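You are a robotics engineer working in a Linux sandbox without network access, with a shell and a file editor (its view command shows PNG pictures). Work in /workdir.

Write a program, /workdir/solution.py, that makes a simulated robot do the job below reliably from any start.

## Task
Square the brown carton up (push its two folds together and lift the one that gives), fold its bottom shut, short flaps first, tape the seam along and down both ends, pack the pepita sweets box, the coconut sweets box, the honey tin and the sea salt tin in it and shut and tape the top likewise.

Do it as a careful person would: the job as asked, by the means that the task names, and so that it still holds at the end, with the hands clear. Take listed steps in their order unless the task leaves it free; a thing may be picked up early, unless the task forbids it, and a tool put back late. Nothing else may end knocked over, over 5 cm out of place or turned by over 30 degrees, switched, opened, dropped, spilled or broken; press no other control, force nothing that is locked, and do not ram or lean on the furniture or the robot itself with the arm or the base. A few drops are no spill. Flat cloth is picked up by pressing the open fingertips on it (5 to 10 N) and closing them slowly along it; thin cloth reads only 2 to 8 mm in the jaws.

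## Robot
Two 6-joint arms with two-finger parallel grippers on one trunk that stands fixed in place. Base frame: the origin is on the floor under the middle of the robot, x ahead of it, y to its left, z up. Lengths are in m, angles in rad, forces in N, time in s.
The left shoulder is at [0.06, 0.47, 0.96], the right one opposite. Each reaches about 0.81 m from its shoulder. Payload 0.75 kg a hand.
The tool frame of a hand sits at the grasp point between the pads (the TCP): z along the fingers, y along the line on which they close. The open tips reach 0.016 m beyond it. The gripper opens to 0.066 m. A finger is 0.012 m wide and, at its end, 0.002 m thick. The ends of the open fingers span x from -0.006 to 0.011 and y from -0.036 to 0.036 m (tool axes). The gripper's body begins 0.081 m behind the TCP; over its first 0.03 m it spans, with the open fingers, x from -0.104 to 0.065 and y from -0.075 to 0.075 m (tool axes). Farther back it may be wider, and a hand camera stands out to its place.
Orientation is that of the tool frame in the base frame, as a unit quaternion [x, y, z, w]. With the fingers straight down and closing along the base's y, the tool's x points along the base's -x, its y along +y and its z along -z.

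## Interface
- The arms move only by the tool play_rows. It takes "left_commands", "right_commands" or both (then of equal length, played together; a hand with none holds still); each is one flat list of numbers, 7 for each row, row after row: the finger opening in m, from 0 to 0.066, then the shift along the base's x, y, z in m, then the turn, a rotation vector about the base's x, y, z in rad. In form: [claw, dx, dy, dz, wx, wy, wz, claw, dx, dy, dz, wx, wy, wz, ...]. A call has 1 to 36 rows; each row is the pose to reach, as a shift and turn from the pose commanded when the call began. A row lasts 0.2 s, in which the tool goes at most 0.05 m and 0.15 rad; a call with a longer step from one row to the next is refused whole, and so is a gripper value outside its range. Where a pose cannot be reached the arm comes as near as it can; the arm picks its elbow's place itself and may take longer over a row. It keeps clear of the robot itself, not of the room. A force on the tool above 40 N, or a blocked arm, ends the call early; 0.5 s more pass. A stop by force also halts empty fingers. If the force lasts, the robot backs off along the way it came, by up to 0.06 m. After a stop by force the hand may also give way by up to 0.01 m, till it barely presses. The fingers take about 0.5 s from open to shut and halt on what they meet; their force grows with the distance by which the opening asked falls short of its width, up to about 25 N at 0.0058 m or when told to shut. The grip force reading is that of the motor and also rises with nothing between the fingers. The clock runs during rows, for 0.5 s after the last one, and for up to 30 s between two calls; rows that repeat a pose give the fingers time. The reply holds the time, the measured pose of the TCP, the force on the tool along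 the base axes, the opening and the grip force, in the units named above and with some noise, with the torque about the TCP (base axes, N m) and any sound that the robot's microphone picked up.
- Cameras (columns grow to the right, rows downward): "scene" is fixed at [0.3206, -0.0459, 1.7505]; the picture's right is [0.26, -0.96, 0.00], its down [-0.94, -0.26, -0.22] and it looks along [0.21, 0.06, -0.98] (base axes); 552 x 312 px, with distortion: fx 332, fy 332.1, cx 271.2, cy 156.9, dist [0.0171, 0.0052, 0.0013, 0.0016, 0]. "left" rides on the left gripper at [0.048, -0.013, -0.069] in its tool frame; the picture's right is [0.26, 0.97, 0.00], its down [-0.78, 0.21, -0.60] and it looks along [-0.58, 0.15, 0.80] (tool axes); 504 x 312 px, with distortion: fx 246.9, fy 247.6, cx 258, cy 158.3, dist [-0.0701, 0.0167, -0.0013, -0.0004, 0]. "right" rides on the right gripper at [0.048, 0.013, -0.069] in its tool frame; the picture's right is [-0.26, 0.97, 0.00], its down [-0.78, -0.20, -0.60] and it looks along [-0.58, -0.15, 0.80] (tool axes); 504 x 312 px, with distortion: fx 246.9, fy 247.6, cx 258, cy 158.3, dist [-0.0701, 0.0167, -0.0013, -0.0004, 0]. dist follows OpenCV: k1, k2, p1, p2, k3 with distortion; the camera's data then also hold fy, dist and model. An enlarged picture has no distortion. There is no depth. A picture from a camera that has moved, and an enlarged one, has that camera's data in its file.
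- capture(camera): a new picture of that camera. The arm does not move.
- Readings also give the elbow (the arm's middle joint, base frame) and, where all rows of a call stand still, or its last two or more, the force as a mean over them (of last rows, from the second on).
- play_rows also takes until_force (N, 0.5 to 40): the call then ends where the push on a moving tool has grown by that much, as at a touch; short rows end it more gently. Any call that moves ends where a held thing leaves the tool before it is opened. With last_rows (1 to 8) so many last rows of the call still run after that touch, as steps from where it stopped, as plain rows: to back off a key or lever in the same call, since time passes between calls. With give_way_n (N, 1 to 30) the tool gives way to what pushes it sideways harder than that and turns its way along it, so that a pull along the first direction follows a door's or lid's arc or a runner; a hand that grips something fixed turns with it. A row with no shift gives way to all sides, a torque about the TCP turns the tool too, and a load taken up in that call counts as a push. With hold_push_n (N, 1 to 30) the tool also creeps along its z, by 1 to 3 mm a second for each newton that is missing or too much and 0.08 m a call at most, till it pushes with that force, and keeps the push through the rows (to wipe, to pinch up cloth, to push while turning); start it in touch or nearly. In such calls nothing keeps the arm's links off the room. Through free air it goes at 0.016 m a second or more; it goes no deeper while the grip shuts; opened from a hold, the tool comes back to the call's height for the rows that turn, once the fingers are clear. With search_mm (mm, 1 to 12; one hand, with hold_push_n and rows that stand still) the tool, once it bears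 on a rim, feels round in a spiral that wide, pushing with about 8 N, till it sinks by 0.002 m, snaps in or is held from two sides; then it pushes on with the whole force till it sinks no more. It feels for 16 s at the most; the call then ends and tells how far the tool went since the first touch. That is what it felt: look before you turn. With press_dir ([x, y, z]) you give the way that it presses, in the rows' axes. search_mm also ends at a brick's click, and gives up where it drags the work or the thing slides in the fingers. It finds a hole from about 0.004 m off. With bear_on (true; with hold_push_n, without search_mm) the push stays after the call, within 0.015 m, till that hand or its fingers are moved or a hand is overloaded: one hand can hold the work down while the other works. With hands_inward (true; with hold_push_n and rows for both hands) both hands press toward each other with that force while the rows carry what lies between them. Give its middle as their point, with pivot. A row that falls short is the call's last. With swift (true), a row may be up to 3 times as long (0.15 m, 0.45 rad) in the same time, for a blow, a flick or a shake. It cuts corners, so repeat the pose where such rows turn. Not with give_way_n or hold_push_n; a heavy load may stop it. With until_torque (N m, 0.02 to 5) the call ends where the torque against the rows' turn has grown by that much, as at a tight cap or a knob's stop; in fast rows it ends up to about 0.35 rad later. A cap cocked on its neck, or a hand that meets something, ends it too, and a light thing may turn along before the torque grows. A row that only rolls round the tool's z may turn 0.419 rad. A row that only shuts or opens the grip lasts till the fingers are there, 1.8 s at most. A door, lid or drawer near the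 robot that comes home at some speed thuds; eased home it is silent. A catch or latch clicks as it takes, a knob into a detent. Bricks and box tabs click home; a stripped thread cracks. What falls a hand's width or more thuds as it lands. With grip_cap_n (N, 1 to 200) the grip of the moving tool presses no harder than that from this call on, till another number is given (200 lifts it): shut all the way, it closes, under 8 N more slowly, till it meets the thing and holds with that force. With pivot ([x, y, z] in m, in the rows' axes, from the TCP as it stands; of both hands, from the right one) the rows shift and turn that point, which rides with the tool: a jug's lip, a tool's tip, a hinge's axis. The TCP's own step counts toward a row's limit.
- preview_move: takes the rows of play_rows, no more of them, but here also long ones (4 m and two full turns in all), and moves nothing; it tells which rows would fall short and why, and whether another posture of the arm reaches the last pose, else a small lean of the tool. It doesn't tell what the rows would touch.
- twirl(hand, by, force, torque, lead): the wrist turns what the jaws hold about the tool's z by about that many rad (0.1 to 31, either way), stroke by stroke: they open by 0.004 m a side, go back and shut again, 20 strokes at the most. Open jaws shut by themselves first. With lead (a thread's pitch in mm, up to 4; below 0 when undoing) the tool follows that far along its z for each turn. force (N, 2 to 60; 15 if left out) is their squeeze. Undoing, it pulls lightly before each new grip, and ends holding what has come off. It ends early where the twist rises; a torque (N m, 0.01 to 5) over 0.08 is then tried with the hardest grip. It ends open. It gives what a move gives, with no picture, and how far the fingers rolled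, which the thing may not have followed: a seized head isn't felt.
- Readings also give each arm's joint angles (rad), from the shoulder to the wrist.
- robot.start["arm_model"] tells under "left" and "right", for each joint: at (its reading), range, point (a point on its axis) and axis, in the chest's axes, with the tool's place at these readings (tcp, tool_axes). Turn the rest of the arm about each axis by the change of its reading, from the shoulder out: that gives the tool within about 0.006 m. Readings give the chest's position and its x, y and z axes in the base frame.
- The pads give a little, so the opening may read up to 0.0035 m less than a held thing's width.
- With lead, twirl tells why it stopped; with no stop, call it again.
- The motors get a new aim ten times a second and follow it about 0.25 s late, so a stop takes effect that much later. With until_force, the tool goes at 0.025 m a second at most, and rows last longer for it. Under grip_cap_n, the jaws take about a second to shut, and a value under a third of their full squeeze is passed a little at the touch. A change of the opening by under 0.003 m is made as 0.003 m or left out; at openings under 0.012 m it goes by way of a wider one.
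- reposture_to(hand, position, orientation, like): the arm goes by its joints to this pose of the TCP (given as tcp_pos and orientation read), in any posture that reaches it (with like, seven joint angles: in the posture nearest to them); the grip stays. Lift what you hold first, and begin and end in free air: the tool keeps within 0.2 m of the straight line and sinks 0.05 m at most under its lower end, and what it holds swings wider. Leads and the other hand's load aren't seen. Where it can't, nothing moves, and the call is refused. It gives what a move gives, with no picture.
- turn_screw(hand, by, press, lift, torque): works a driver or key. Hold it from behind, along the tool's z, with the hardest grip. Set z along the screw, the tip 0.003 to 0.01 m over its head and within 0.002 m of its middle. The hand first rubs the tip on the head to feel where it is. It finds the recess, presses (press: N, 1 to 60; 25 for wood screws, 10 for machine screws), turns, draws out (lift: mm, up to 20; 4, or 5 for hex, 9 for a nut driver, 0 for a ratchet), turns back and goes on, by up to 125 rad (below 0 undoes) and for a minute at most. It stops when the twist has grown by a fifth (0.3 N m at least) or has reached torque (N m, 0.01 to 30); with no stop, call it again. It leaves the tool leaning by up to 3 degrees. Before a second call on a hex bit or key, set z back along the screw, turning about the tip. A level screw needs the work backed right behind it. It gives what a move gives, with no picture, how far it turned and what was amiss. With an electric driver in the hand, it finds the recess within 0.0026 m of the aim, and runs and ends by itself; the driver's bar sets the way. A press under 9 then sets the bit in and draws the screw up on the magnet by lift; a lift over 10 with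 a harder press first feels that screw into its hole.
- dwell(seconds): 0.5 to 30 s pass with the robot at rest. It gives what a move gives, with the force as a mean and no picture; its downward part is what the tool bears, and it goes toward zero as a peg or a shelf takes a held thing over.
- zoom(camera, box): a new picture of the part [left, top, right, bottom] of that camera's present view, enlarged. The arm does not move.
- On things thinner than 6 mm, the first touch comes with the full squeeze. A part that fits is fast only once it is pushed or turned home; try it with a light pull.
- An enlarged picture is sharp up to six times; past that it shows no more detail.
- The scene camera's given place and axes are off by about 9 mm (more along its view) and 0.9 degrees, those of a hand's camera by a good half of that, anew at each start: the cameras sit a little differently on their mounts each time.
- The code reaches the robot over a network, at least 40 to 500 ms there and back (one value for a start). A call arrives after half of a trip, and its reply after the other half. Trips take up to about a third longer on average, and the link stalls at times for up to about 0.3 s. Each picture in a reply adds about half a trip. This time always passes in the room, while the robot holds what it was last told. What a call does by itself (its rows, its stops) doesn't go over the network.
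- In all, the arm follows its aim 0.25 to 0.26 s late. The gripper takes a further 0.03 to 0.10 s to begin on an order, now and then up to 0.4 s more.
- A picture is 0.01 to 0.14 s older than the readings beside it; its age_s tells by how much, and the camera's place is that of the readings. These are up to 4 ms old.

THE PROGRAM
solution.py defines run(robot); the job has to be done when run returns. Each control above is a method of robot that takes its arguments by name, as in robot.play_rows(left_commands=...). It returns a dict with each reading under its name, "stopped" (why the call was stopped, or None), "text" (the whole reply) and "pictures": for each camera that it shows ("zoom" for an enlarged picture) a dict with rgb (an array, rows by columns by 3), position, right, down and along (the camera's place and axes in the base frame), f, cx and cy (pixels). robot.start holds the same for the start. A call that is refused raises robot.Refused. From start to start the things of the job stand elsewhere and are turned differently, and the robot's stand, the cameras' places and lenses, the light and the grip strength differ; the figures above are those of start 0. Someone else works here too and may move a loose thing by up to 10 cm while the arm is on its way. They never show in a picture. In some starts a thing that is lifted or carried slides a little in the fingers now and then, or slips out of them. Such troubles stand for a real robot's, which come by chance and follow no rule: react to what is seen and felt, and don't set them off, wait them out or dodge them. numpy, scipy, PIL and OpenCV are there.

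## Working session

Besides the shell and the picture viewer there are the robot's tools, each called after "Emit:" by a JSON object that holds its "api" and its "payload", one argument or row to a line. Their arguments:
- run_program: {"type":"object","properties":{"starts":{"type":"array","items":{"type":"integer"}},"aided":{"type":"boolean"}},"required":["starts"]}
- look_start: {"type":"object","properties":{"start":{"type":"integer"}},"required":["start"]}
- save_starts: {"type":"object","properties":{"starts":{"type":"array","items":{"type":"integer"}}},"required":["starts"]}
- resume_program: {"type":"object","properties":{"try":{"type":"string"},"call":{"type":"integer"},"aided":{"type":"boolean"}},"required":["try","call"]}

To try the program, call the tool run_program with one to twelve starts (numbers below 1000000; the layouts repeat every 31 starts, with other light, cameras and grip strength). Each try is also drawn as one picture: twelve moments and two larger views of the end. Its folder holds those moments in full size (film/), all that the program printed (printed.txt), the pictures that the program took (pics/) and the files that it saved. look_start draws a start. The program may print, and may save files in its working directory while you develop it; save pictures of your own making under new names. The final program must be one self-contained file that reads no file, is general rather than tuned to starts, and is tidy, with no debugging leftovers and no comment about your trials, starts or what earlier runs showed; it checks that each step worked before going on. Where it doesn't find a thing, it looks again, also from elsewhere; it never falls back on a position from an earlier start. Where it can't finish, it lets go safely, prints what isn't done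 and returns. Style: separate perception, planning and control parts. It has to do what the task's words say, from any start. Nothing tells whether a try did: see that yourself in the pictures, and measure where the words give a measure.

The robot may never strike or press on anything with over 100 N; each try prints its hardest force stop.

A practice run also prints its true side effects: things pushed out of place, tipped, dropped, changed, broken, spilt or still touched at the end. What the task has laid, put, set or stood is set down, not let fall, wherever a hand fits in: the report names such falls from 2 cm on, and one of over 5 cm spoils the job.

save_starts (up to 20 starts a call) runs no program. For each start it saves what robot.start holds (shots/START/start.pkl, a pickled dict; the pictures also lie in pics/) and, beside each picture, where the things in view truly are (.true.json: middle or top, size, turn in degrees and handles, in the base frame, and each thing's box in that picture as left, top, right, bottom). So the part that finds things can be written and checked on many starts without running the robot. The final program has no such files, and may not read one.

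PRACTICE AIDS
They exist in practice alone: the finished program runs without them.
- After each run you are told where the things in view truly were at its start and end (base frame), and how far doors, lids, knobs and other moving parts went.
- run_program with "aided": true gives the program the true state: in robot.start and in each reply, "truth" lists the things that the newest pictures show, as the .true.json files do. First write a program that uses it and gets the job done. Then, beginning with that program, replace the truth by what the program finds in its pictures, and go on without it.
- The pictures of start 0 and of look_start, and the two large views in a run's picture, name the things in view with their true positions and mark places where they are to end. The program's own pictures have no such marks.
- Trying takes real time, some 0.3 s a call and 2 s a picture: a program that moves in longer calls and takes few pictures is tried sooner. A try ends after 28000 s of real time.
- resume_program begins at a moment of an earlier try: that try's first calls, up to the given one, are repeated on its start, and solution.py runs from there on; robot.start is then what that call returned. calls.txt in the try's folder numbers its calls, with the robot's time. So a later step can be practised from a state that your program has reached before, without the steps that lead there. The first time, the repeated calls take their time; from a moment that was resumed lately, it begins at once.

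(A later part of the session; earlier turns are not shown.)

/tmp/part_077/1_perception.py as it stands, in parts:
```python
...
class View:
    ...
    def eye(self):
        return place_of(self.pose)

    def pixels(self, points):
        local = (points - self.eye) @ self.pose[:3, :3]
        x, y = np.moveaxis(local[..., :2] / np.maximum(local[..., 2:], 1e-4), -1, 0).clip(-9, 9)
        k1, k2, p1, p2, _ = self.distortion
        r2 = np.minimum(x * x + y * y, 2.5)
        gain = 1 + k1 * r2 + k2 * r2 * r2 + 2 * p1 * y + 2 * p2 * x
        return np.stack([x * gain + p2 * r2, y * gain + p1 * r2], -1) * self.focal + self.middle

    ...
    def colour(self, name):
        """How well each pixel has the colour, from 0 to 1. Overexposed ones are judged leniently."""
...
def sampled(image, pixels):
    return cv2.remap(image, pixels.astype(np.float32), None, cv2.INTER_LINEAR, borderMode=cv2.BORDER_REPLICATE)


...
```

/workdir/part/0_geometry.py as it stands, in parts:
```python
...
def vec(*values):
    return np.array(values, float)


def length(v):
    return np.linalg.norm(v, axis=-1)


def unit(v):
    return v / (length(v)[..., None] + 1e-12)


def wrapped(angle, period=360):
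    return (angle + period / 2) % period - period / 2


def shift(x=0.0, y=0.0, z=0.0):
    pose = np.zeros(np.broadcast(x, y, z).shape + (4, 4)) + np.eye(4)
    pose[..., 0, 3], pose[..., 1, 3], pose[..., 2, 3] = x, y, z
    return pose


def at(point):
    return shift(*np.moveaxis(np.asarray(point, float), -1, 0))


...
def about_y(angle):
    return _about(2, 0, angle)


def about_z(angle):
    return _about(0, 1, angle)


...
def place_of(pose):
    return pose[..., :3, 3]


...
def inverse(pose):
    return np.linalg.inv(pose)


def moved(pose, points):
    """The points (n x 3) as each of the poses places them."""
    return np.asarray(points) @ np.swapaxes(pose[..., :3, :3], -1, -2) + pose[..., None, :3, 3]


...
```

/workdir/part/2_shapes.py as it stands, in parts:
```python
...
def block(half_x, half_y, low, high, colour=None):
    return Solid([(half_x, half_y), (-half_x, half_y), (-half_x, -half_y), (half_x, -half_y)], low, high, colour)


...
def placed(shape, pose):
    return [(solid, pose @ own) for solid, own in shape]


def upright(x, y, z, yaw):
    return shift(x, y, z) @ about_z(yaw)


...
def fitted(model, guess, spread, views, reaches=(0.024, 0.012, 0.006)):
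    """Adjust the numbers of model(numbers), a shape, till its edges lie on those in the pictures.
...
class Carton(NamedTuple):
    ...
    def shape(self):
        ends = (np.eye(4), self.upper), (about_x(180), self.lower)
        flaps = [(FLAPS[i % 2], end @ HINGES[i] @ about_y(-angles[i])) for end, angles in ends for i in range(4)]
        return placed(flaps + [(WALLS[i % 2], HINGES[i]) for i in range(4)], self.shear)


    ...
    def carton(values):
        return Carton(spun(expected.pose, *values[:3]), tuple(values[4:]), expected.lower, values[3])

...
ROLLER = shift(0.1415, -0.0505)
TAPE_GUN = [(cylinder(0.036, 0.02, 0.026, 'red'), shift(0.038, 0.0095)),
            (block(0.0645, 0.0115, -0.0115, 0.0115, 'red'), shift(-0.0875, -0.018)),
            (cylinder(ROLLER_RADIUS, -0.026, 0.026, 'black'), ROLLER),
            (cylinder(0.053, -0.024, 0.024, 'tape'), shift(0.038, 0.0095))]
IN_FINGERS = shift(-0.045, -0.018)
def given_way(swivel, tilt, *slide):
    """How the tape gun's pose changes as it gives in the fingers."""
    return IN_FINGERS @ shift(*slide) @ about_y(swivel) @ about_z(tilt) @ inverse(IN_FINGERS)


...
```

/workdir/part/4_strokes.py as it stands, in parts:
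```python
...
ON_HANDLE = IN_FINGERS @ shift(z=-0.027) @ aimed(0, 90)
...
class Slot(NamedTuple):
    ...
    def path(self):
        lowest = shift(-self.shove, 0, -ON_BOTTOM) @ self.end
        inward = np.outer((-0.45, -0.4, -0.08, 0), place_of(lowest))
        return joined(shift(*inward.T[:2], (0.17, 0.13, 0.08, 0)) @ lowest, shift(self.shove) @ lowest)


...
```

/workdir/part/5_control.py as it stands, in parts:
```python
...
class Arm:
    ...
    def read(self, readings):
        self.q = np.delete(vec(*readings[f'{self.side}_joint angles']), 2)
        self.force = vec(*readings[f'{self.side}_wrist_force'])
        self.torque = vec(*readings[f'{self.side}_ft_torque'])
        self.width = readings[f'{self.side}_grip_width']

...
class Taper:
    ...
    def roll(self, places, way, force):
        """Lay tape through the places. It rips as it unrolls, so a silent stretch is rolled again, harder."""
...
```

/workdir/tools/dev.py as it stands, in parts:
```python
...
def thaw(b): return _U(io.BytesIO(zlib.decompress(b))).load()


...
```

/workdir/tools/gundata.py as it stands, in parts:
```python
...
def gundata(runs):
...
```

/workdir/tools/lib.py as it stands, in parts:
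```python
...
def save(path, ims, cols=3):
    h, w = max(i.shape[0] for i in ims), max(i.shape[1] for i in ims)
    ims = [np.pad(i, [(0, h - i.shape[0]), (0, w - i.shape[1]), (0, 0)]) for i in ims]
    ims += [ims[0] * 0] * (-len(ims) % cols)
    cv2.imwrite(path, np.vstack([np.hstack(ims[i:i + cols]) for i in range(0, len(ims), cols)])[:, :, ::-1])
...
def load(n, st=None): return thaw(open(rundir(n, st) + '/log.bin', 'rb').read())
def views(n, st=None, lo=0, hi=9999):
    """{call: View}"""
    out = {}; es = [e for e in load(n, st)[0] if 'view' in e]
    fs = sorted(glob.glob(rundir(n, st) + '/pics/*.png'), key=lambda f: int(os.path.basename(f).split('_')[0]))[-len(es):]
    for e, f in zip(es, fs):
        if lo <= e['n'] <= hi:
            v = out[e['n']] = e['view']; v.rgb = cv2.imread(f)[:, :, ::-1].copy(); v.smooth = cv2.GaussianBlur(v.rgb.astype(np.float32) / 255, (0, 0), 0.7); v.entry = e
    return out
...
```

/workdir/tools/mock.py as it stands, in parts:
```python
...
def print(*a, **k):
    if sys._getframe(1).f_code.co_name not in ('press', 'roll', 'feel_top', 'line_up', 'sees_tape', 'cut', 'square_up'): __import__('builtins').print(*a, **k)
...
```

View /tmp/a.png

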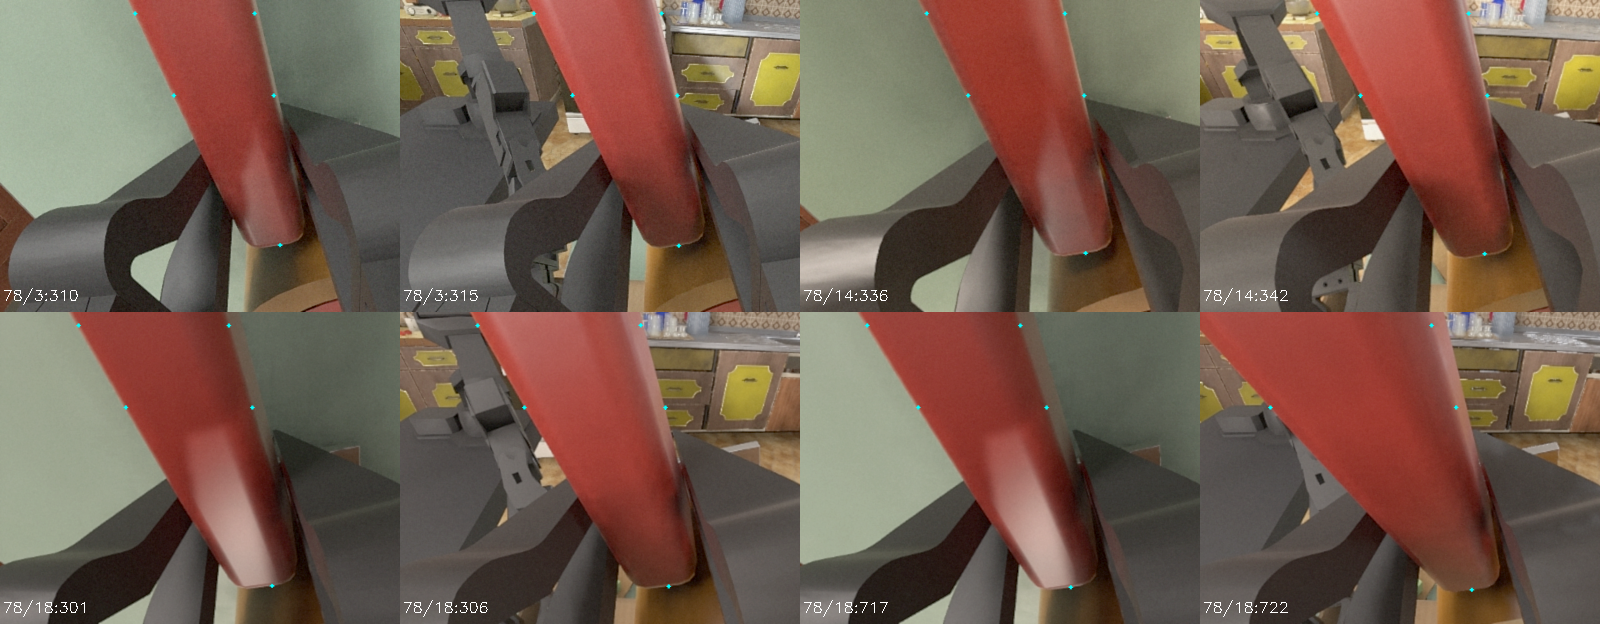

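```bash
cd /workdir; sed -n '1,/^FLAT_CARTON/p' part/2_shapes.py | head -215; sed -n '/^class View/,/^def /p' part/1_perception.py
```

```text
# ======================================================================================================
# Perception: the things' shapes, and finding them in pictures
# ======================================================================================================

class Solid:
    """A convex prism of one colour. A shape is a list of solids, each with its pose."""

    def __init__(self, outline, low, high, colour=None):
        self.colour = colour
        ring = np.c_[outline, np.zeros(len(outline))]
        ahead = np.roll(ring, -1, 0)
        sides = unit(np.cross(ahead - ring, Z))
        self.normals = np.vstack([sides, Z, -Z])
        self.reaches = np.r_[(sides * ring).sum(1), high, -low]
        self.corners = np.vstack([ring + low * Z, ring + high * Z])
        edges = [(a + z * Z, b + z * Z, side, cap) for z, cap in ((low, -Z), (high, Z))
                 for a, b, side in zip(ring, ahead, sides)]
        edges += zip(ring + low * Z, ring + high * Z, sides, np.roll(sides, 1, 0))
        spacing = length(np.ptp(self.corners, axis=0)) / 50 + 0.004
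        self.edges = np.array([(a + (b - a) * part, unit(b - a), one, other) for a, b, one, other in edges
                               for part in np.linspace(0, 1, int(length(b - a) / spacing) + 3)[1:-1]])
        middle = ring.mean(0)
        rim = np.vstack([ring, (ring + ahead) / 2])[::max(1, len(ring) // 4)] - middle
        self.top = np.vstack([middle + rim * part + high * Z for part in (0.45, 0.85)])

    def entry(self, pose, eye, points):
        """At what part of its length each ray from the eye to a point enters the solid; infinite if never."""
        start, rays = moved(inverse(pose), [eye])[0], (points - eye) @ inverse(pose)[:3, :3].T
        rates = rays @ self.normals.T + 1e-12
        parts = (self.reaches - self.normals @ start) / rates
        enter, leave = np.where(rates < 0, parts, 0).max(1), np.where(rates > 0, parts, np.inf).min(1)
        return np.where(enter < leave, enter, np.inf)


def block(half_x, half_y, low, high, colour=None):
    return Solid([(half_x, half_y), (-half_x, half_y), (-half_x, -half_y), (half_x, -half_y)], low, high, colour)


def cylinder(radius, low, high, colour):
    angles = np.radians(np.arange(0, 360, 15))
    return Solid(1.004 * radius * np.c_[np.cos(angles), np.sin(angles)], low, high, colour)


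def placed(shape, pose):
    return [(solid, pose @ own) for solid, own in shape]


def upright(x, y, z, yaw):
    return shift(x, y, z) @ about_z(yaw)


def spotted(shape, poses, views):
    """For each of many poses, how well the tops of the shape's solids have their colours there."""
    votes, counts = np.zeros(len(poses)), np.zeros(len(poses))
    for solid, own in shape:
        cells, cell = np.unique(np.round(moved(poses @ own, solid.top) / 0.004).astype(int) @ [1, 1024, 1024 ** 2],
                                return_inverse=True)
        points = (((cells[:, None] + 512 * 1025) // [1, 1024, 1024 ** 2]) % 1024 - [512, 512, 0]) * 0.004
        seen = np.array([view.sees(points) for view in views])
        pixels = [np.clip(np.round(view.pixels(points)), 0, view.size - 1).astype(int).T for view in views]
        match = np.array([view.colour(solid.colour)[v, u] for view, (u, v) in zip(views, pixels)])
        votes += (seen * match).sum(0)[cell].reshape(len(poses), -1).mean(1)
        counts += seen.sum(0)[cell].reshape(len(poses), -1).mean(1)
    return votes / (counts + 0.25 * len(shape))


STEPS = np.linspace(-1, 1, 61)


def edge_evidence(shape, view, reach):
    """Look across each visible edge of the shape, as far as `reach`, for a step in the picture.

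    Gives the edge points' numbers, the directions looked along and how edge-like the picture is at STEPS.
    """
    owner = np.concatenate([[i] * len(solid.edges) for i, (solid, _) in enumerate(shape)])
    points = np.vstack([moved(pose, solid.edges[:, 0]) for solid, pose in shape])
    tangent, one, other = np.vstack([solid.edges[:, 1:] @ pose[:3, :3].T for solid, pose in shape]).swapaxes(0, 1)
    rays = unit(points - view.eye)
    fronts = ((one * rays).sum(1) < 0).astype(int) + ((other * rays).sum(1) < 0)
    across = unit(np.cross(tangent, rays))
    across *= np.sign((across * (one + other)).sum(1))[:, None]
    entries = np.array([solid.entry(pose, view.eye, points + 0.0008 * across) for solid, pose in shape])
    entries[owner, np.arange(len(owner))] = np.inf
    used = np.flatnonzero(((fronts == 1) | (fronts == 2) & ((one * other).sum(1) < 0.5)) & (entries.min(0) > 0.997)
                          & view.sees(points) & (np.abs((tangent * rays).sum(1)) < 0.95))
    if not len(used):
        return used, np.zeros((0, 3)), np.zeros((0, len(STEPS)))
    colours = np.array([solid.colour for solid, _ in shape])
    backed = (np.isfinite(entries) & (colours[:, None] == colours[owner])).any(0) | (fronts == 2)
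    line = points[used, None] + across[used, None] * reach * STEPS[:, None]
    pixels = view.pixels(line)
    out = unit(pixels[:, -1:] - pixels[:, :1])
    rises = sum(sampled(view.smooth, pixels + out + k * out[..., ::-1] * [1, -1]) ** 0.5
                - sampled(view.smooth, pixels - out + k * out[..., ::-1] * [1, -1]) ** 0.5 for k in (-2, 0, 2))
    contrast = (length(rises) / 3) ** 2
    inside, outside = np.zeros((2,) + contrast.shape)
    for colour in set(colours[owner[used]]):
        rows = colours[owner[used]] == colour
        inside[rows], outside[rows] = (sampled(view.colour(colour), (pixels + k * out)[rows]) for k in (-2.5, 2.5))
    likely = np.where(backed[used, None], 0.5 * np.maximum(inside, outside), (0.05 + inside) * (1 - 0.8 * outside))
    likely *= view.sees(line[:, ::10].reshape(-1, 3)).reshape(len(used), -1)[:, (np.arange(len(STEPS)) + 5) // 10]
    peak = cv2.dilate(contrast, np.ones((1, 1 + 2 * round(0.045 / reach))))
    return used, across[used], likely * contrast / (peak + 0.035 ** 2)


def fitted(model, guess, spread, views, reaches=(0.024, 0.012, 0.006)):
    """Adjust the numbers of model(numbers), a shape, till its edges lie on those in the pictures.

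    Gives the numbers, their doubts, and for each solid the sum of its edges' evidence and their count.
    """
    def edge_points(values):
        return np.vstack([moved(pose, solid.edges[:, 0]) for solid, pose in model(values)])

    guess, spread = vec(*guess), vec(*spread)
    scaled = np.zeros(len(guess))
    for reach in reaches:
        numbers = guess + scaled * spread
        shape, points = model(numbers), edge_points(numbers)
        rates = np.stack([edge_points(numbers + step) - points for step in np.diag(spread) * 1e-3], -1) * 1e3
        used, across, evidence = map(np.concatenate, zip(*(edge_evidence(shape, view, reach) for view in views)))
        rates = np.einsum('ni,nik->nk', across, rates[used]) / reach
        change = np.zeros(len(guess))
        for width in np.geomspace(0.45, 0.17, 10):
            now = rates @ change
            near = evidence * np.exp(-0.5 * ((STEPS - now[:, None]) / width) ** 2)
            mass = near.sum(1)
            weights = mass / (mass + 0.02 / reach) / (4 * width) ** 2
            firmness = (rates.T * weights) @ rates + np.eye(len(guess))
            change = np.linalg.solve(firmness, rates.T @ (weights * (near @ STEPS) / (mass + 1e-9)) - scaled)
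        scaled = scaled + change
    owner = np.concatenate([[i] * len(solid.edges) for i, (solid, _) in enumerate(shape)])[used]
    support = np.c_[np.bincount(owner, near.max(1, initial=0), len(shape)), np.bincount(owner, None, len(shape))]
    return guess + scaled * spread, spread * np.sqrt(np.diag(np.linalg.inv(firmness))), support


def located(shape, views, around, radius, yaws, step=0.01, height_doubt=1e-4):
    """Search for an upright thing near a point. Gives its pose and how well it matches, from 0 to 1."""
    offsets = np.arange(-round(radius / step), round(radius / step) + 1) * step
    tries = np.array(list(itertools.product(offsets, offsets, [0], yaws))) + np.r_[around, 0]
    votes = spotted(shape, upright(*tries.T), views)
    found, enough = [], 0.75 * votes.max()
    while not found or len(found) < 4 and votes.max() > enough:
        start = tries[votes.argmax()]
        votes[length((tries - start) / [0.03, 0.03, 1, 35]) < 1] = 0
        numbers, _, support = fitted(lambda values: placed(shape, upright(*values)), start,
                                     (0.015, 0.015, height_doubt, 12 if len(yaws) > 1 else 0.01), views)
        edges = support[:, 0].sum() / (support[:, 1].sum() + 10)
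        found.append((upright(*numbers), math.sqrt(edges * spotted(shape, upright(*numbers)[None], views)[0])))
    return max(found, key=lambda pose_and_match: pose_and_match[1])


# The carton's frame lies at its middle: x along the seam, y across it, z toward the end that is worked on.
HALF_LONG, HALF_WIDE, HALF_HIGH, CARD, FLAP = 0.102, 0.072, 0.0505, 0.0035, 0.07
FAR, LEFT, NEAR, RIGHT = range(4)
HINGES = [about_z(90 * i) @ (shift(HALF_WIDE, 0, HALF_HIGH) if i % 2 else shift(HALF_LONG, 0, HALF_HIGH - CARD))
          for i in range(4)]
WALLS = [block(CARD / 2, HALF_WIDE - 0.001, 2 * (CARD - HALF_HIGH), 0, 'card'),
         block(CARD / 2, HALF_LONG - 0.001, -2 * HALF_HIGH, 0, 'card')]
FLAPS = [block(CARD / 2, half - 0.0045, 0, FLAP, 'card') for half in (HALF_WIDE, HALF_LONG)]


class Carton(NamedTuple):
    """The opened carton: its pose, how far the flaps of its two ends are folded in, and how far it is off square."""

    pose: np.ndarray
    upper: tuple = (0, 0, 0, 0)
    lower: tuple = (0, 0, 0, 0)
    skew: float = 0.0

    @property
    def shear(self):
        shear = np.eye(4)
        shear[:2, 1] = math.sin(math.radians(self.skew)), math.cos(math.radians(self.skew))
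        return shear

    @property
    def shape(self):
        ends = (np.eye(4), self.upper), (about_x(180), self.lower)
        flaps = [(FLAPS[i % 2], end @ HINGES[i] @ about_y(-angles[i])) for end, angles in ends for i in range(4)]
        return placed(flaps + [(WALLS[i % 2], HINGES[i]) for i in range(4)], self.shear)


def spun(pose, dx, dy, yaw):
    """The pose shifted level and turned about the upright through its own origin."""
    return at(place_of(pose)) @ upright(dx, dy, 0, yaw) @ at(-place_of(pose)) @ pose


def measured_carton(expected, views, radius, table_front):
    """Fit the carton's place, turn, skew and upper flaps. Gives it and how well it matches, from 0 to 1."""
    def carton(values):
        return Carton(spun(expected.pose, *values[:3]), tuple(values[4:]), expected.lower, values[3])

    def model(values):
        return placed(carton(values).shape, carton(values).pose)

    offsets = np.linspace(-radius, radius, 17)
    tries = np.array(list(itertools.product(offsets, offsets, np.linspace(-400, 400, 9) * radius)))
    tries = tries[expected.pose[0, 3] + tries[:, 0] > table_front]
    votes = spotted(expected.shape, spun(expected.pose, *tries.T), views)
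    found = []
    for start in (np.zeros(3), tries[votes.argmax()]):
        values = np.r_[start, expected.skew, expected.upper]
        for reaches in ((0.035, 0.024), (0.024, 0.012, 0.006)):
            values, _, support = fitted(model, np.r_[values[:4], expected.upper], (0.02, 0.02, 10, 3) + (8,) * 4,
                                        views, reaches)
        found.append((carton(values), support[:, 0].sum() / (support[:, 1].sum() + 20)))
    return max(found, key=lambda carton_and_match: carton_and_match[1])


def bare_spots(carton, views):
    """At how many of the spots along the upper seam and down its ends the card is seen to bear no tape."""
    spots = [(vec(x, 0, HALF_HIGH + 0.002), Z) for x in np.linspace(-0.088, 0.088, 17)]
    spots += [(vec(end * (HALF_LONG + 0.002), 0, HALF_HIGH - down), end * X) for end in (1, -1) for down in (0.02, 0.03)]
    bare = 0
    for spot, outward in spots:
class View:
    """A picture with its camera's pose, and what stood in front of the things when it was taken."""

    def __init__(self, picture, camera, joints=None):
        self.camera, self.joints = camera, joints
        self.rgb = np.ascontiguousarray(picture['rgb'], np.uint8)
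        self.size = vec(self.rgb.shape[1], self.rgb.shape[0])
        self.focal = vec(picture['f'], picture.get('fy') or picture['f'])
        self.middle = vec(picture['cx'], picture['cy'])
        self.distortion = np.zeros(5) if picture.get('dist') is None else vec(*picture['dist'])
        self.told_pose = at(picture['position'])
        axes = np.column_stack([picture['right'], picture['down'], picture['along']])
        self.told_pose[:3, :3] = Rotation.from_matrix(axes).as_matrix()
        self.pose = self.told_pose
        self.balls = np.zeros((0, 3)), np.zeros(0)
        self.screens = []
        self.smooth = cv2.GaussianBlur(self.rgb.astype(np.float32) / 255, (0, 0), 0.7)
        self._colours = {}

    @property
    def eye(self):
        return place_of(self.pose)

    def pixels(self, points):
        local = (points - self.eye) @ self.pose[:3, :3]
        x, y = np.moveaxis(local[..., :2] / np.maximum(local[..., 2:], 1e-4), -1, 0).clip(-9, 9)
        k1, k2, p1, p2, _ = self.distortion
        r2 = np.minimum(x * x + y * y, 2.5)
        gain = 1 + k1 * r2 + k2 * r2 * r2 + 2 * p1 * y + 2 * p2 * x
        return np.stack([x * gain + p2 * r2, y * gain + p1 * r2], -1) * self.focal + self.middle

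    def slopes(self, pixels):
        """The directions of the pixels' rays, as x / z and y / z in the camera's axes."""
        lens = np.eye(3)
        lens[:2, :2], lens[:2, 2] = np.diag(self.focal), self.middle
        return cv2.undistortPoints(np.asarray(pixels, float)[:, None], lens, self.distortion)[:, 0]

    def sees(self, points):
        """Whether each point is in the picture and not behind the robot or a screen."""
        pixels = self.pixels(points)
        rays = points - self.eye
        seen = ((pixels > 2) & (pixels < self.size - 3)).all(-1) & (rays @ self.pose[:3, 2] > 0.02)
        centres, radii = self.balls[0] - self.eye, self.balls[1] * 1.15
        apart = length(centres) > radii + 0.012
        centres, radii = centres[apart], radii[apart]
        along = unit(rays) @ centres.T
        crossed = (length(centres) ** 2 - along ** 2 < radii ** 2) & (along > 0) & (along < length(rays)[:, None])
        for solid, pose in self.screens:
            seen &= ~(solid.entry(pose, self.eye, points) < 1)
        return seen & ~crossed.any(1)

    def colour(self, name):
        """How well each pixel has the colour, from 0 to 1. Overexposed ones are judged leniently."""
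        if name not in self._colours:
            hue, saturation, brightness = cv2.split(cv2.cvtColor(self.smooth, cv2.COLOR_RGB2HSV))
            hues, saturations, brightnesses = COLOURS[name]
            glare = within(brightness, 0.985, 2, 0.02)
            leeway = np.ptp(hues) / 2 + (0 if name == 'table' else 20) * glare
            self._colours[name] = (within(wrapped(hue - np.mean(hues)), -leeway, leeway, 5)
                                   * within(saturation * (1 + 0.6 * glare), saturations[0], 9, 0.07)
                                   * within(saturation, -9, saturations[1], 0.07)
                                   * within(brightness, *brightnesses, 0.06)).astype(np.float32)
        return self._colours[name]


def sampled(image, pixels):
```

```bash
cd /workdir; grep -n "COLOURS = " -A6 part/1_perception.py; cat >> tools/gundata.py <<'E'
def scenedata(runs):
    D=[]
    for r,s in runs:
        log,marks=load(r,s); V=views(r,s); T=dict(thaw(marks[min(marks)])[1])
        for e in log:
            T.update({t['name'].replace('brown carton ', ''): t for t in e.get('truth', [])})
            if 'view' in e and e['view'].camera=='scene' and 'red tape gun' in T and T['red tape gun']['centre'][2]>.85 and e['arms']['right'][3]==0 and 'find' not in e['where']:
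                G0=e['arms']['right'][1]@inverse(ON_HANDLE); g=T['red tape gun']; c=T['brown carton']
                C = upright(*c['centre'], c['yaw']); k=1 if abs(c['yaw'])>90 else -1
                C = upright(*place_of(C @ shift(y=.072*k)), wrapped(c['yaw'], 180))
                def G(v): return at(vec(*g['centre']) - place_of(G0)) @ G0 @ about_y(v[0]) @ about_z(v[1])
                v = least_squares(lambda v: moved(G(v), [(-.0935, -.018, 0)])[0] - g['handles'][0], [0, 0]).x
                frame=thaw(marks[min(marks,key=lambda m:abs(m-e['n'])+1000*(m>e['n']))])[0].carton.pose
                D.append(dict(tag='%d/%d:%d'%(r,s,e['n']),view=V[e['n']],gun=G0,sw=v[0],tl=v[1],true=G(v),C=C,frame=frame))
    return D
E
ls runs | tail -14 | tr '\n' ' '
cat > /tmp/s.py <<'E'
exec(open('/workdir/tools/gundata.py').read())
from scipy.optimize import minimize
if not os.path.exists('/tmp/sd.pkl'):
    D=scenedata([(75,7),(75,12),(75,3),(75,18),(77,3)]+[(74,int(glob.glob('/workdir/runs/074*')[0].split('start')[1].split('_')[0]))]); pickle.dump(D,open('/tmp/sd.pkl','wb'))
D=pickle.load(open('/tmp/sd.pkl','rb')); print(len(D))
ims=[]
for d in D[::5]:
    v=d['view']; m=np.dstack([v.colour('red'),v.colour('tape'),v.colour('black')])
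    ims.append(np.vstack([v.rgb[:,110:440],np.uint8(255*m)[:,110:440]])[::2,::2])
save('/tmp/a.png',ims,10)
E
python3 /tmp/s.py
```

```text
6:COLOURS = {
7-    'card': ((20, 44), (0.28, 0.75), (0.03, 1.1)),
8-    'tape': ((20, 40), (0.61, 1.1), (0.1, 1.1)),
9-    'yellow': ((36, 54), (0.6, 1.1), (0.2, 1.1)),
10-    'lime': ((58, 110), (0.28, 1.1), (0.1, 1.1)),
11-    'blue': ((190, 235), (0.25, 1.1), (0.1, 1.1)),
12-    'pink': ((-30, 16), (0.16, 1.1), (0.1, 1.1)),
073_start9 074_start9 075_start0 075_start12 075_start18 075_start3 075_start4 075_start7 076_start3 077_start3 078_start1 078_start14 078_start18 078_start3 88
```

View /tmp/a.png

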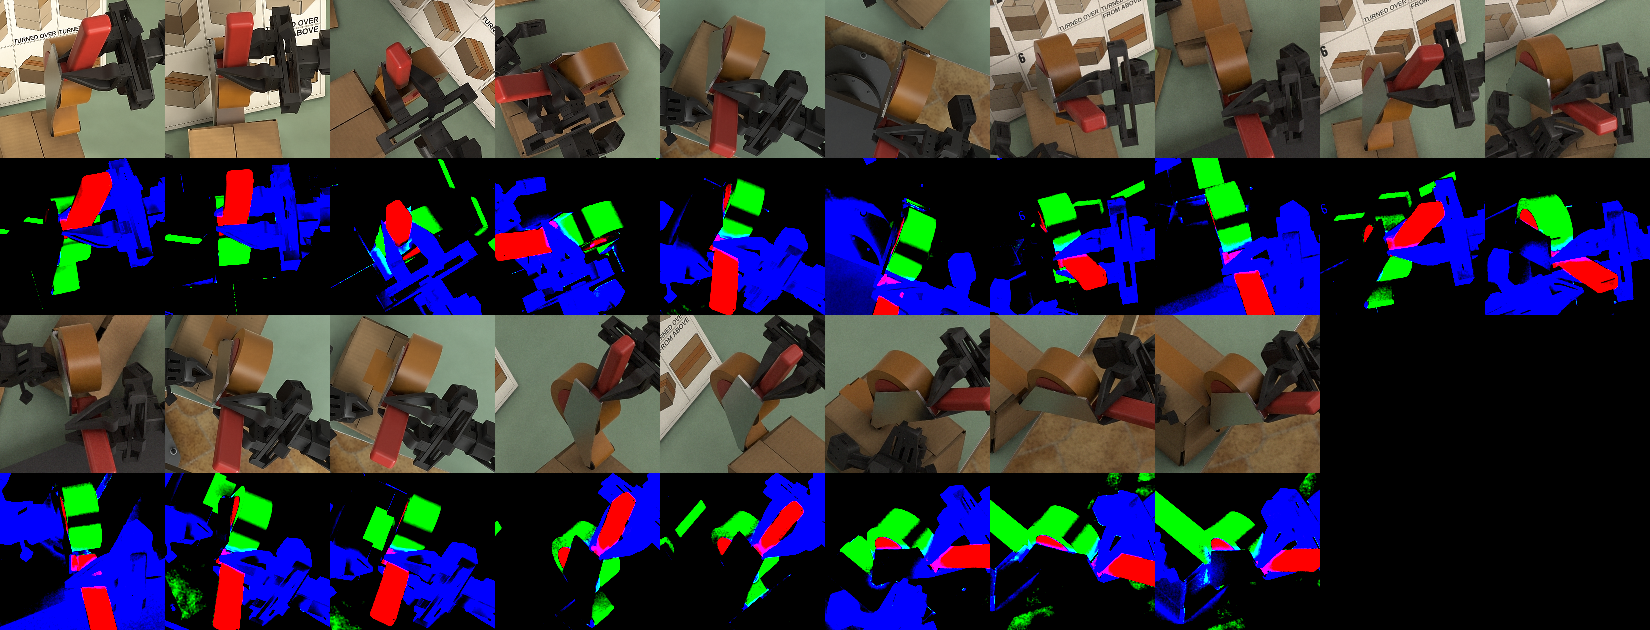

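```bash
cd /workdir; cat > /tmp/s2.py <<'E'
exec(open('/workdir/tools/lib.py').read())
from scipy.optimize import minimize
D=pickle.load(open('/tmp/sd.pkl','rb'))
BALL=unit(np.array([p for p in itertools.product((-1,0,1),repeat=3) if any(p)],float))
def handle(r=.005): return (moved(TAPE_GUN[1][1],block(.0645-r,.0118-r,r-.0118,.0118-r).corners)[:,None]+r*BALL).reshape(-1,3)
H=handle(); ROLL=moved(TAPE_GUN[3][1],TAPE_GUN[3][0].corners)
def covered(sums,pixels):
    hull=cv2.convexHull(np.float32(pixels))[:,0]; step=(np.roll(hull,-1,0)-hull)
    pts=hull[:,None]+step[:,None]*np.linspace(.0125,.9875,40)[:,None]
    pts[...,0]=pts[...,0].clip(0,sums.shape[1]-1)
    return (sampled(sums,pts).mean(1)*step[:,1]).sum()
def fit(d,spread,wr,prior):
    v=d['view']; dark=v.colour('black'); red=v.colour('red'); tape=v.colour('tape')
    S=[np.cumsum(np.float32(m),1) for m in (red-.5*(1-.7*dark*(1-red)), wr*(tape-.5*(1-np.maximum(dark,red)*(1-tape))))]
    for s in S: s[[0,-1]]=0
    px=(v.focal[0]/length(place_of(d['gun'])-v.eye)*1e-3)**2
    sp=np.array(spread)
    def cost(x):
        G=d['gun']@given_way(*(x*sp))
        return prior*x@x-sum(covered(s,v.pixels(moved(G,P))) for s,P in zip(S,(H,ROLL)))/px
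    x=min((np.r_[s/sp[0],0,0,0,0] for s in range(-15,35,2)),key=cost)
    r=minimize(cost,x,method='Nelder-Mead',options=dict(initial_simplex=np.vstack([x,x+np.diag([.15,.7,.7,.7,.7])]),xatol=.02,fatol=.3))
    return r.x*sp,-r.fun
def err(d,g): return 1e3*(place_of(inverse(d['frame'])@d['gun']@given_way(*g)@ROLLER)-place_of(inverse(d['C'])@d['true']@ROLLER))
if __name__=='__main__':
  for name,a in dict(handle=((12,1,.001,.0005,.0005),0,8),handle5=((12,2,.004,.003,.003),0,8),both=((12,2,.004,.003,.003),1,8),both4=((12,2,.005,.004,.004),.6,4)).items():
    t=time.time(); R=[fit(d,*a) for d in D]; E=np.array([err(d,g) for d,(g,_) in zip(D,R)]); print(name,'%.2fs'%((time.time()-t)/len(D)),'rms',np.sqrt((E**2).mean(0)).round(1))
    for k,grp in itertools.groupby(zip(D,E),lambda p:p[0]['tag'].split(':')[0]): print('  ',k,' '.join('%d'%round(e[1]) for _,e in grp))
E
python3 /tmp/s2.py; grep -n "^def sampled" -A4 part/1_perception.py
```

```text
handle 0.05s rms [18.3 40.4 12.5]
   75/7 14 8 8 11 13 9 14 11 18
   75/12 -9 -12 -10 -11 -8 -9 -7 -6
   75/3 12 8 4 4 8 53 54 76 65 131
   75/18 20 19 15 19 12 16 24 23 46 14 12 14 25 19 17 15 22 17 16 2 -43 -33 -5 12
   77/3 -224 5 2 2 3 6 5 3 1 5 7 4 4 4
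   74/9 23 23 21 48 68 90 109 25 16 17 19 16 18 19 19 21 48 49 51 52 59 43 -5
handle5 0.04s rms [16.7 42.  11.6]
   75/7 23 18 25 18 20 21 22 7 19
   75/12 -12 -13 -20 -21 -12 -9 -19 -19
   75/3 35 23 20 19 21 59 66 87 65 140
   75/18 25 24 23 26 19 24 30 28 50 27 21 28 29 28 26 23 28 28 19 -4 -36 -38 -20 2
   77/3 -222 16 18 20 17 16 16 21 12 15 16 7 12 18
   74/9 33 28 23 50 61 79 98 28 17 18 19 13 17 16 17 25 42 42 42 40 52 24 -5
both 0.04s rms [15.9 38.2  8.4]
   75/7 -28 -21 -14 2 -17 -10 -9 -5 -5
   75/12 -3 1 10 -2 -4 1 13 -2
   75/3 -33 -16 -18 -18 -10 44 53 64 85 91
   75/18 -32 -26 -27 -13 -26 -16 -7 -6 0 -12 -6 -6 4 -35 -28 -28 -10 -19 -21 -43 -84 -79 -85 -68
   77/3 -216 -7 -9 -9 -9 -7 -13 -9 -10 -5 -3 -4 -1 3
   74/9 -1 -1 -28 -30 -47 -80 -75 1 -2 -1 4 2 5 2 0 -3 2 4 8 8 39 6 -5
both4 0.04s rms [14.7 35.6  6.9]
   75/7 -24 -20 -11 0 -16 -8 -7 -3 -4
   75/12 -3 -1 4 -2 -4 0 15 -1
   75/3 -23 -15 -17 -19 -10 45 57 65 87 93
   75/18 -20 -25 -26 -10 -23 -13 -5 -5 5 -10 -5 -5 0 -33 -25 -26 -9 -14 -19 -40 -84 -79 -71 -64
   77/3 -213 -6 -8 -7 -2 -3 -9 -5 -9 14 18 -2 0 3
   74/9 1 -1 -20 -19 -16 -15 -56 3 1 2 8 5 8 5 3 -2 0 1 5 5 38 6 -5
88:def sampled(image, pixels):
89-    return cv2.remap(image, pixels.astype(np.float32), None, cv2.INTER_LINEAR, borderMode=cv2.BORDER_REPLICATE)
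90-
91-
92-# ======================================================================================================
```

```bash
cd /workdir; cat > /tmp/s3.py <<'E'
__name__='x'; exec(open('/tmp/s2.py').read())
ims=[]
for d in D:
    if d['tag'] in ('75/7:332','75/7:350','75/12:321','75/12:340','75/3:315','75/3:336','75/18:303','75/18:339') :
        v=d['view']; im=cv2.resize(v.rgb,None,fx=1.5,fy=1.5); g,_=fit(d,(12,2,.004,.003,.003),1,8)
        for G,c in ((d['gun']@given_way(d['sw'],d['tl'],0,0,0),(0,255,255)),(d['gun']@given_way(*g),(255,255,0))):
            for P in (H,ROLL): cv2.polylines(im,[np.int32(cv2.convexHull(np.float32(v.pixels(moved(G,P))))*1.5*16)],True,c,1,cv2.LINE_AA,4)
        print(d['tag'],round(d['sw'],1),round(d['tl'],1),(g*[1,1,1e3,1e3,1e3]).round(1),'true slide',(1e3*place_of(inverse(inverse(d['frame'])@d['gun']@IN_FINGERS)@inverse(d['C'])@d['true']@IN_FINGERS)).round(1),v.eye.round(2))
        ims.append(im[:,190:640])
save('/tmp/a.png',ims,4)
E
python3 /tmp/s3.py
```

```text
75/7:332 0.4 -0.7 [-5.9 -0.3 -0.2 -2.2  7.3] true slide [ 0.1 -3.4  0. ] [0.1  0.04 1.64]
75/7:350 0.4 0.7 [-3.2  0.2 -1.7 -3.6  3.3] true slide [-1.6 -4.1  0.2] [0.1  0.04 1.64]
75/12:321 -0.2 -0.2 [-1.9 -1.3  2.7 -2.5 -2.2] true slide [ 0.8 -3.4  0.5] [ 0.34 -0.22  1.7 ]
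75/12:340 1.4 -0.4 [ 4.3 -3.4 -4.  -2.4 -0.6] true slide [-0.  -3.4 -0.6] [ 0.34 -0.22  1.7 ]
75/3:315 1.7 -0.5 [-7.5 -1.9  3.4 -2.7  1.5] true slide [ 1.5 -4.9 -1.3] [0.34 0.03 1.73]
75/3:336 3.8 -0.1 [-0.9 -2.9 -0.3 -3.5  1.5] true slide [ 1.2 -4.4 -1.8] [0.34 0.03 1.73]
75/18:303 15.0 -2.9 [ 6.8 -1.6  0.4 -2.8 10.4] true slide [ 7.5 -1.1  3.9] [ 0.12 -0.05  1.7 ]
75/18:339 12.8 -1.7 [ 9.4 -2.5  2.8  2.   4.7] true slide [13.4 -1.8  1.1] [ 0.12 -0.05  1.7 ]
```

View /tmp/a.png

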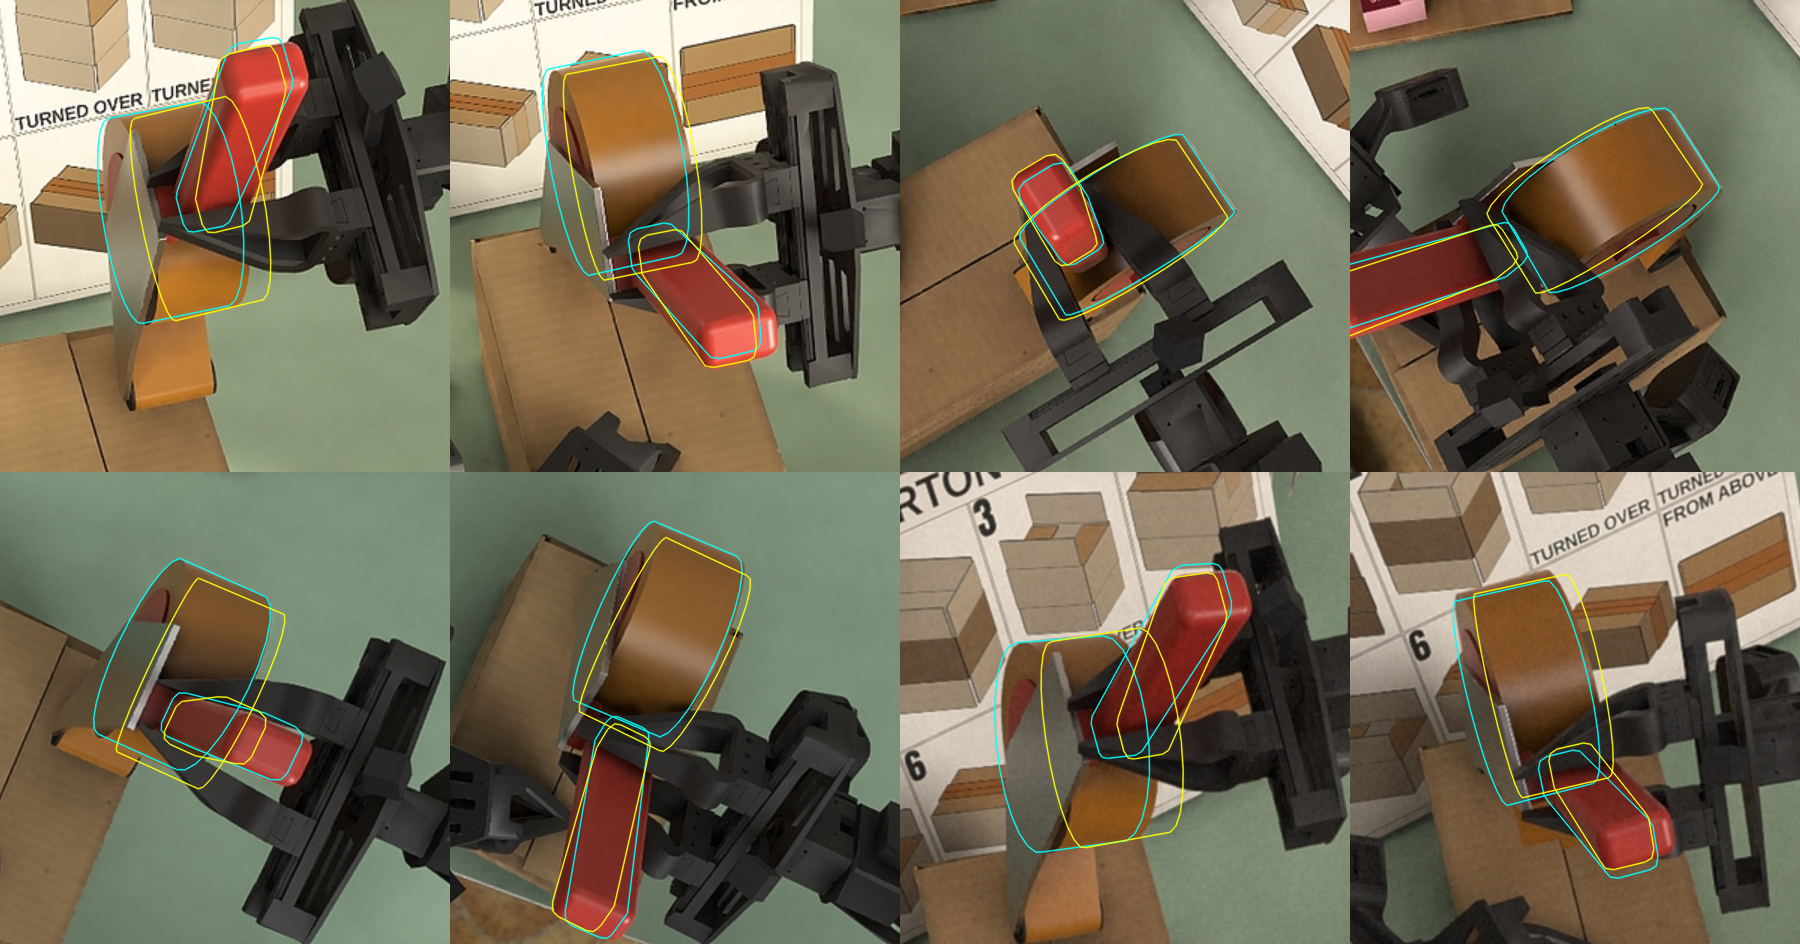

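```bash
cd /workdir; cat > /tmp/s4.py <<'E'
__name__='x'; exec(open('/tmp/s2.py').read())
def slide(d): return place_of(inverse(inverse(d['frame'])@d['gun']@IN_FINGERS)@inverse(d['C'])@d['true']@IN_FINGERS)
D=[d for d in D if length(slide(d))<.016]; print(len(D)); G=[d for d in D if abs(d['sw'])<5]
for d in G:
    v=d['view']; red=v.colour('red'); d['S']=np.cumsum(np.float32(red-.5),1); d['S'][[0,-1]]=0
def bar(p,front=-.07):
    x0,hy,hz,cz,r=p; return (np.array(list(itertools.product((x0+r,front-r),(-.018-hy+r,-.018+hy-r),(cz-hz+r,cz+hz-r))))[:,None]+r*BALL).reshape(-1,3)
def cost(p): B=bar(p*1e-3); return -sum(covered(d['S'],d['view'].pixels(moved(d['gun']@given_way(d['sw'],d['tl'],0,0,0),B))) for d in G)
r=minimize(cost,[-152,12,16,0.1,5],method='Powell'); print(r.x.round(1))
H=bar(np.r_[r.x[:3],0,r.x[4]]*1e-3,-.055)
for name,a in dict(handle=((12,1,.001,.0005,.0005),0,8),h2=((12,2,.003,.001,.001),0,8),handle5=((12,2,.004,.003,.003),0,8),both=((12,2,.004,.002,.002),.2,8)).items():
    R=[fit(d,*a) for d in D]; E=np.array([err(d,g) for d,(g,_) in zip(D,R)]); print(name,'rms',np.sqrt((E**2).mean(0)).round(1))
    for k,grp in itertools.groupby(zip(D,E),lambda p:p[0]['tag'].split(':')[0]): print('  ',k,' '.join('%d'%round(e[1]) for _,e in grp))
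E
python3 /tmp/s4.py
```

```text
72
[-148.3   10.5   15.9    0.8   -0.3]
handle rms [10.8 19.5  8.8]
   75/7 7 -1 5 0 4 1 5 1 9
   75/12 1 -3 -1 -2 2 1 2 2
   75/3 2 -1 -5 -5 0
   75/18 15 13 9 12 2 14 34 6 3 5 14 12 11 9
   77/3 0 -3 -4 -2 -2 -4 -4 -6 -2 -1 -4 -5 -5
   74/9 14 15 13 40 40 50 34 19 9 10 11 9 12 16 16 19 50 52 52 52 58 35 -5
h2 rms [ 8.6 15.1  6.1]
   75/7 10 1 7 -1 7 2 7 0 8
   75/12 1 -5 -3 -2 1 0 0 1
   75/3 4 1 -5 -4 1
   75/18 17 13 7 8 3 7 28 7 3 7 11 14 13 10
   77/3 0 -3 -2 -2 -3 -2 -2 -4 -2 -1 -4 -3 -4
   74/9 16 17 17 29 17 19 21 20 12 14 13 14 16 19 18 18 37 38 39 38 53 15 -5
handle5 rms [ 9.9 17.9  7.5]
   75/7 18 4 16 -1 10 2 14 -5 9
   75/12 -1 -6 -4 -2 -1 0 -4 0
   75/3 21 19 1 -3 4
   75/18 22 15 6 10 6 10 37 10 0 10 11 24 16 13
   77/3 -1 -3 0 -1 1 7 -2 -3 -3 -4 -5 -2 3
   74/9 26 27 28 36 32 28 32 24 15 16 14 12 14 18 17 9 33 34 32 34 62 24 -5
both rms [8.4 7.9 6.4]
   75/7 0 -6 0 -2 0 -6 1 -4 5
   75/12 0 -1 -4 -1 0 2 1 -1
   75/3 -2 -5 -6 -6 -3
   75/18 2 0 -5 1 -4 -2 5 -1 -3 3 5 -1 -3 -4
   77/3 -2 -5 -3 -2 -3 -6 -6 -7 -4 -3 -4 -2 1
   74/9 1 2 0 0 -1 -4 3 2 1 4 7 4 7 7 7 7 20 21 25 26 37 4 -5
```

```bash
cd /workdir; cat > /tmp/s5.py <<'E'
__name__='x'; exec(open('/tmp/s2.py').read())
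def slide(d): return place_of(inverse(inverse(d['frame'])@d['gun']@IN_FINGERS)@inverse(d['C'])@d['true']@IN_FINGERS)
D=[d for d in D if length(slide(d))<.016]
def show(name,R):
    E=np.array([err(d,g) for d,g in zip(D,R)]); print(name,'med',np.median(abs(E),0).round(1),'p85',np.percentile(abs(E),85,0).round(1))
    print('  ',' | '.join(k+' '+' '.join('%d'%round(e[1]) for _,e in grp) for k,grp in itertools.groupby(zip(D,E),lambda p:p[0]['tag'].split(':')[0])))
TAPE_GUN[1]=(block(.063,.0105,-.016,.016,'red'),shift(-.086,-.018))
H=moved(TAPE_GUN[1][1],TAPE_GUN[1][0].corners); H[:,0]=H[:,0].clip(-1,-.055)
def ef(d,g,sp,reaches): return fitted(lambda v:placed(TAPE_GUN,d['gun']@given_way(*v)),g,sp,[d['view']],reaches)
if 'lib' not in sys.argv:
  R=[fit(d,(12,2,.004,.002,.002),.2,8)[0] for d in D]; show('region',R)
  print([(d['tag'],round(d['sw']),round(d['tl']),(1e3*slide(d)).round(),g[:2].round()) for d,g in zip(D,R) if abs(err(d,g)[1])>10])
  show('reg+edge',[ef(d,np.r_[g[0],0,0,0,0],(8,2,.004,.003,.002),(.01,.006))[0] for d,g in zip(D,R)])
  show('multi',[max((ef(d,(s,0,0,0,0),(8,2,.004,.003,.002),(.02,.012,.006)) for s in (-6,2,10,18)),key=lambda r:r[2][:,0].sum())[0] for d in D])
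E
python3 /tmp/s5.py
```

```text
region med [3.5 2.9 3.3] p85 [6.9 6.1 7. ]
   75/7 2 -5 0 0 0 -4 2 -3 5 | 75/12 -1 -3 -4 -1 -3 1 -1 0 | 75/3 -1 -3 -5 -4 -2 | 75/18 1 1 -3 2 -3 -1 7 -1 -3 2 8 0 -2 -3 | 77/3 -1 -4 -4 -2 -3 -4 -3 -6 -3 -2 -4 -1 1 | 74/9 2 2 1 2 1 -2 4 4 1 3 7 4 6 8 8 4 23 26 25 26 39 5 -5
[('74/9:403', -2, -11, array([ 2., -2.,  8.]), array([ 5., -3.])), ('74/9:405', -2, -12, array([ 3., -3.,  8.]), array([ 5., -4.])), ('74/9:408', -2, -11, array([ 2., -2.,  8.]), array([ 5., -4.])), ('74/9:410', -1, -11, array([ 3., -2.,  9.]), array([ 6., -3.])), ('74/9:413', -1, -12, array([ 3., -2.,  9.]), array([ 9., -3.]))]
reg+edge med [3.4 2.8 2.9] p85 [8.4 7.1 8.9]
   75/7 -3 -5 -2 0 -1 -4 1 -2 -7 | 75/12 0 1 -1 -2 -1 1 0 -2 | 75/3 -2 -3 -4 -4 -1 | 75/18 -2 8 -5 4 0 3 25 -2 -5 3 4 -2 -3 -1 | 77/3 -2 -4 -4 -3 -2 -4 -2 -2 -1 1 -3 -2 2 | 74/9 2 1 1 15 12 5 10 4 1 1 4 3 4 4 5 7 43 40 37 42 46 6 4
multi med [3.5 2.7 3.1] p85 [ 9.2  6.8 11. ]
   75/7 -3 -5 -2 -1 -1 -3 1 -2 -7 | 75/12 1 0 -2 -2 -1 -1 -1 -2 | 75/3 -1 -3 -5 -3 -1 | 75/18 -2 9 -4 3 -1 2 -7 -2 -5 3 4 -2 -2 -6 | 77/3 -2 -5 -4 -3 -3 -3 -2 -2 1 1 -1 -1 1 | 74/9 2 2 1 42 59 30 9 4 1 1 5 3 6 4 5 6 40 47 47 49 54 6 4
```

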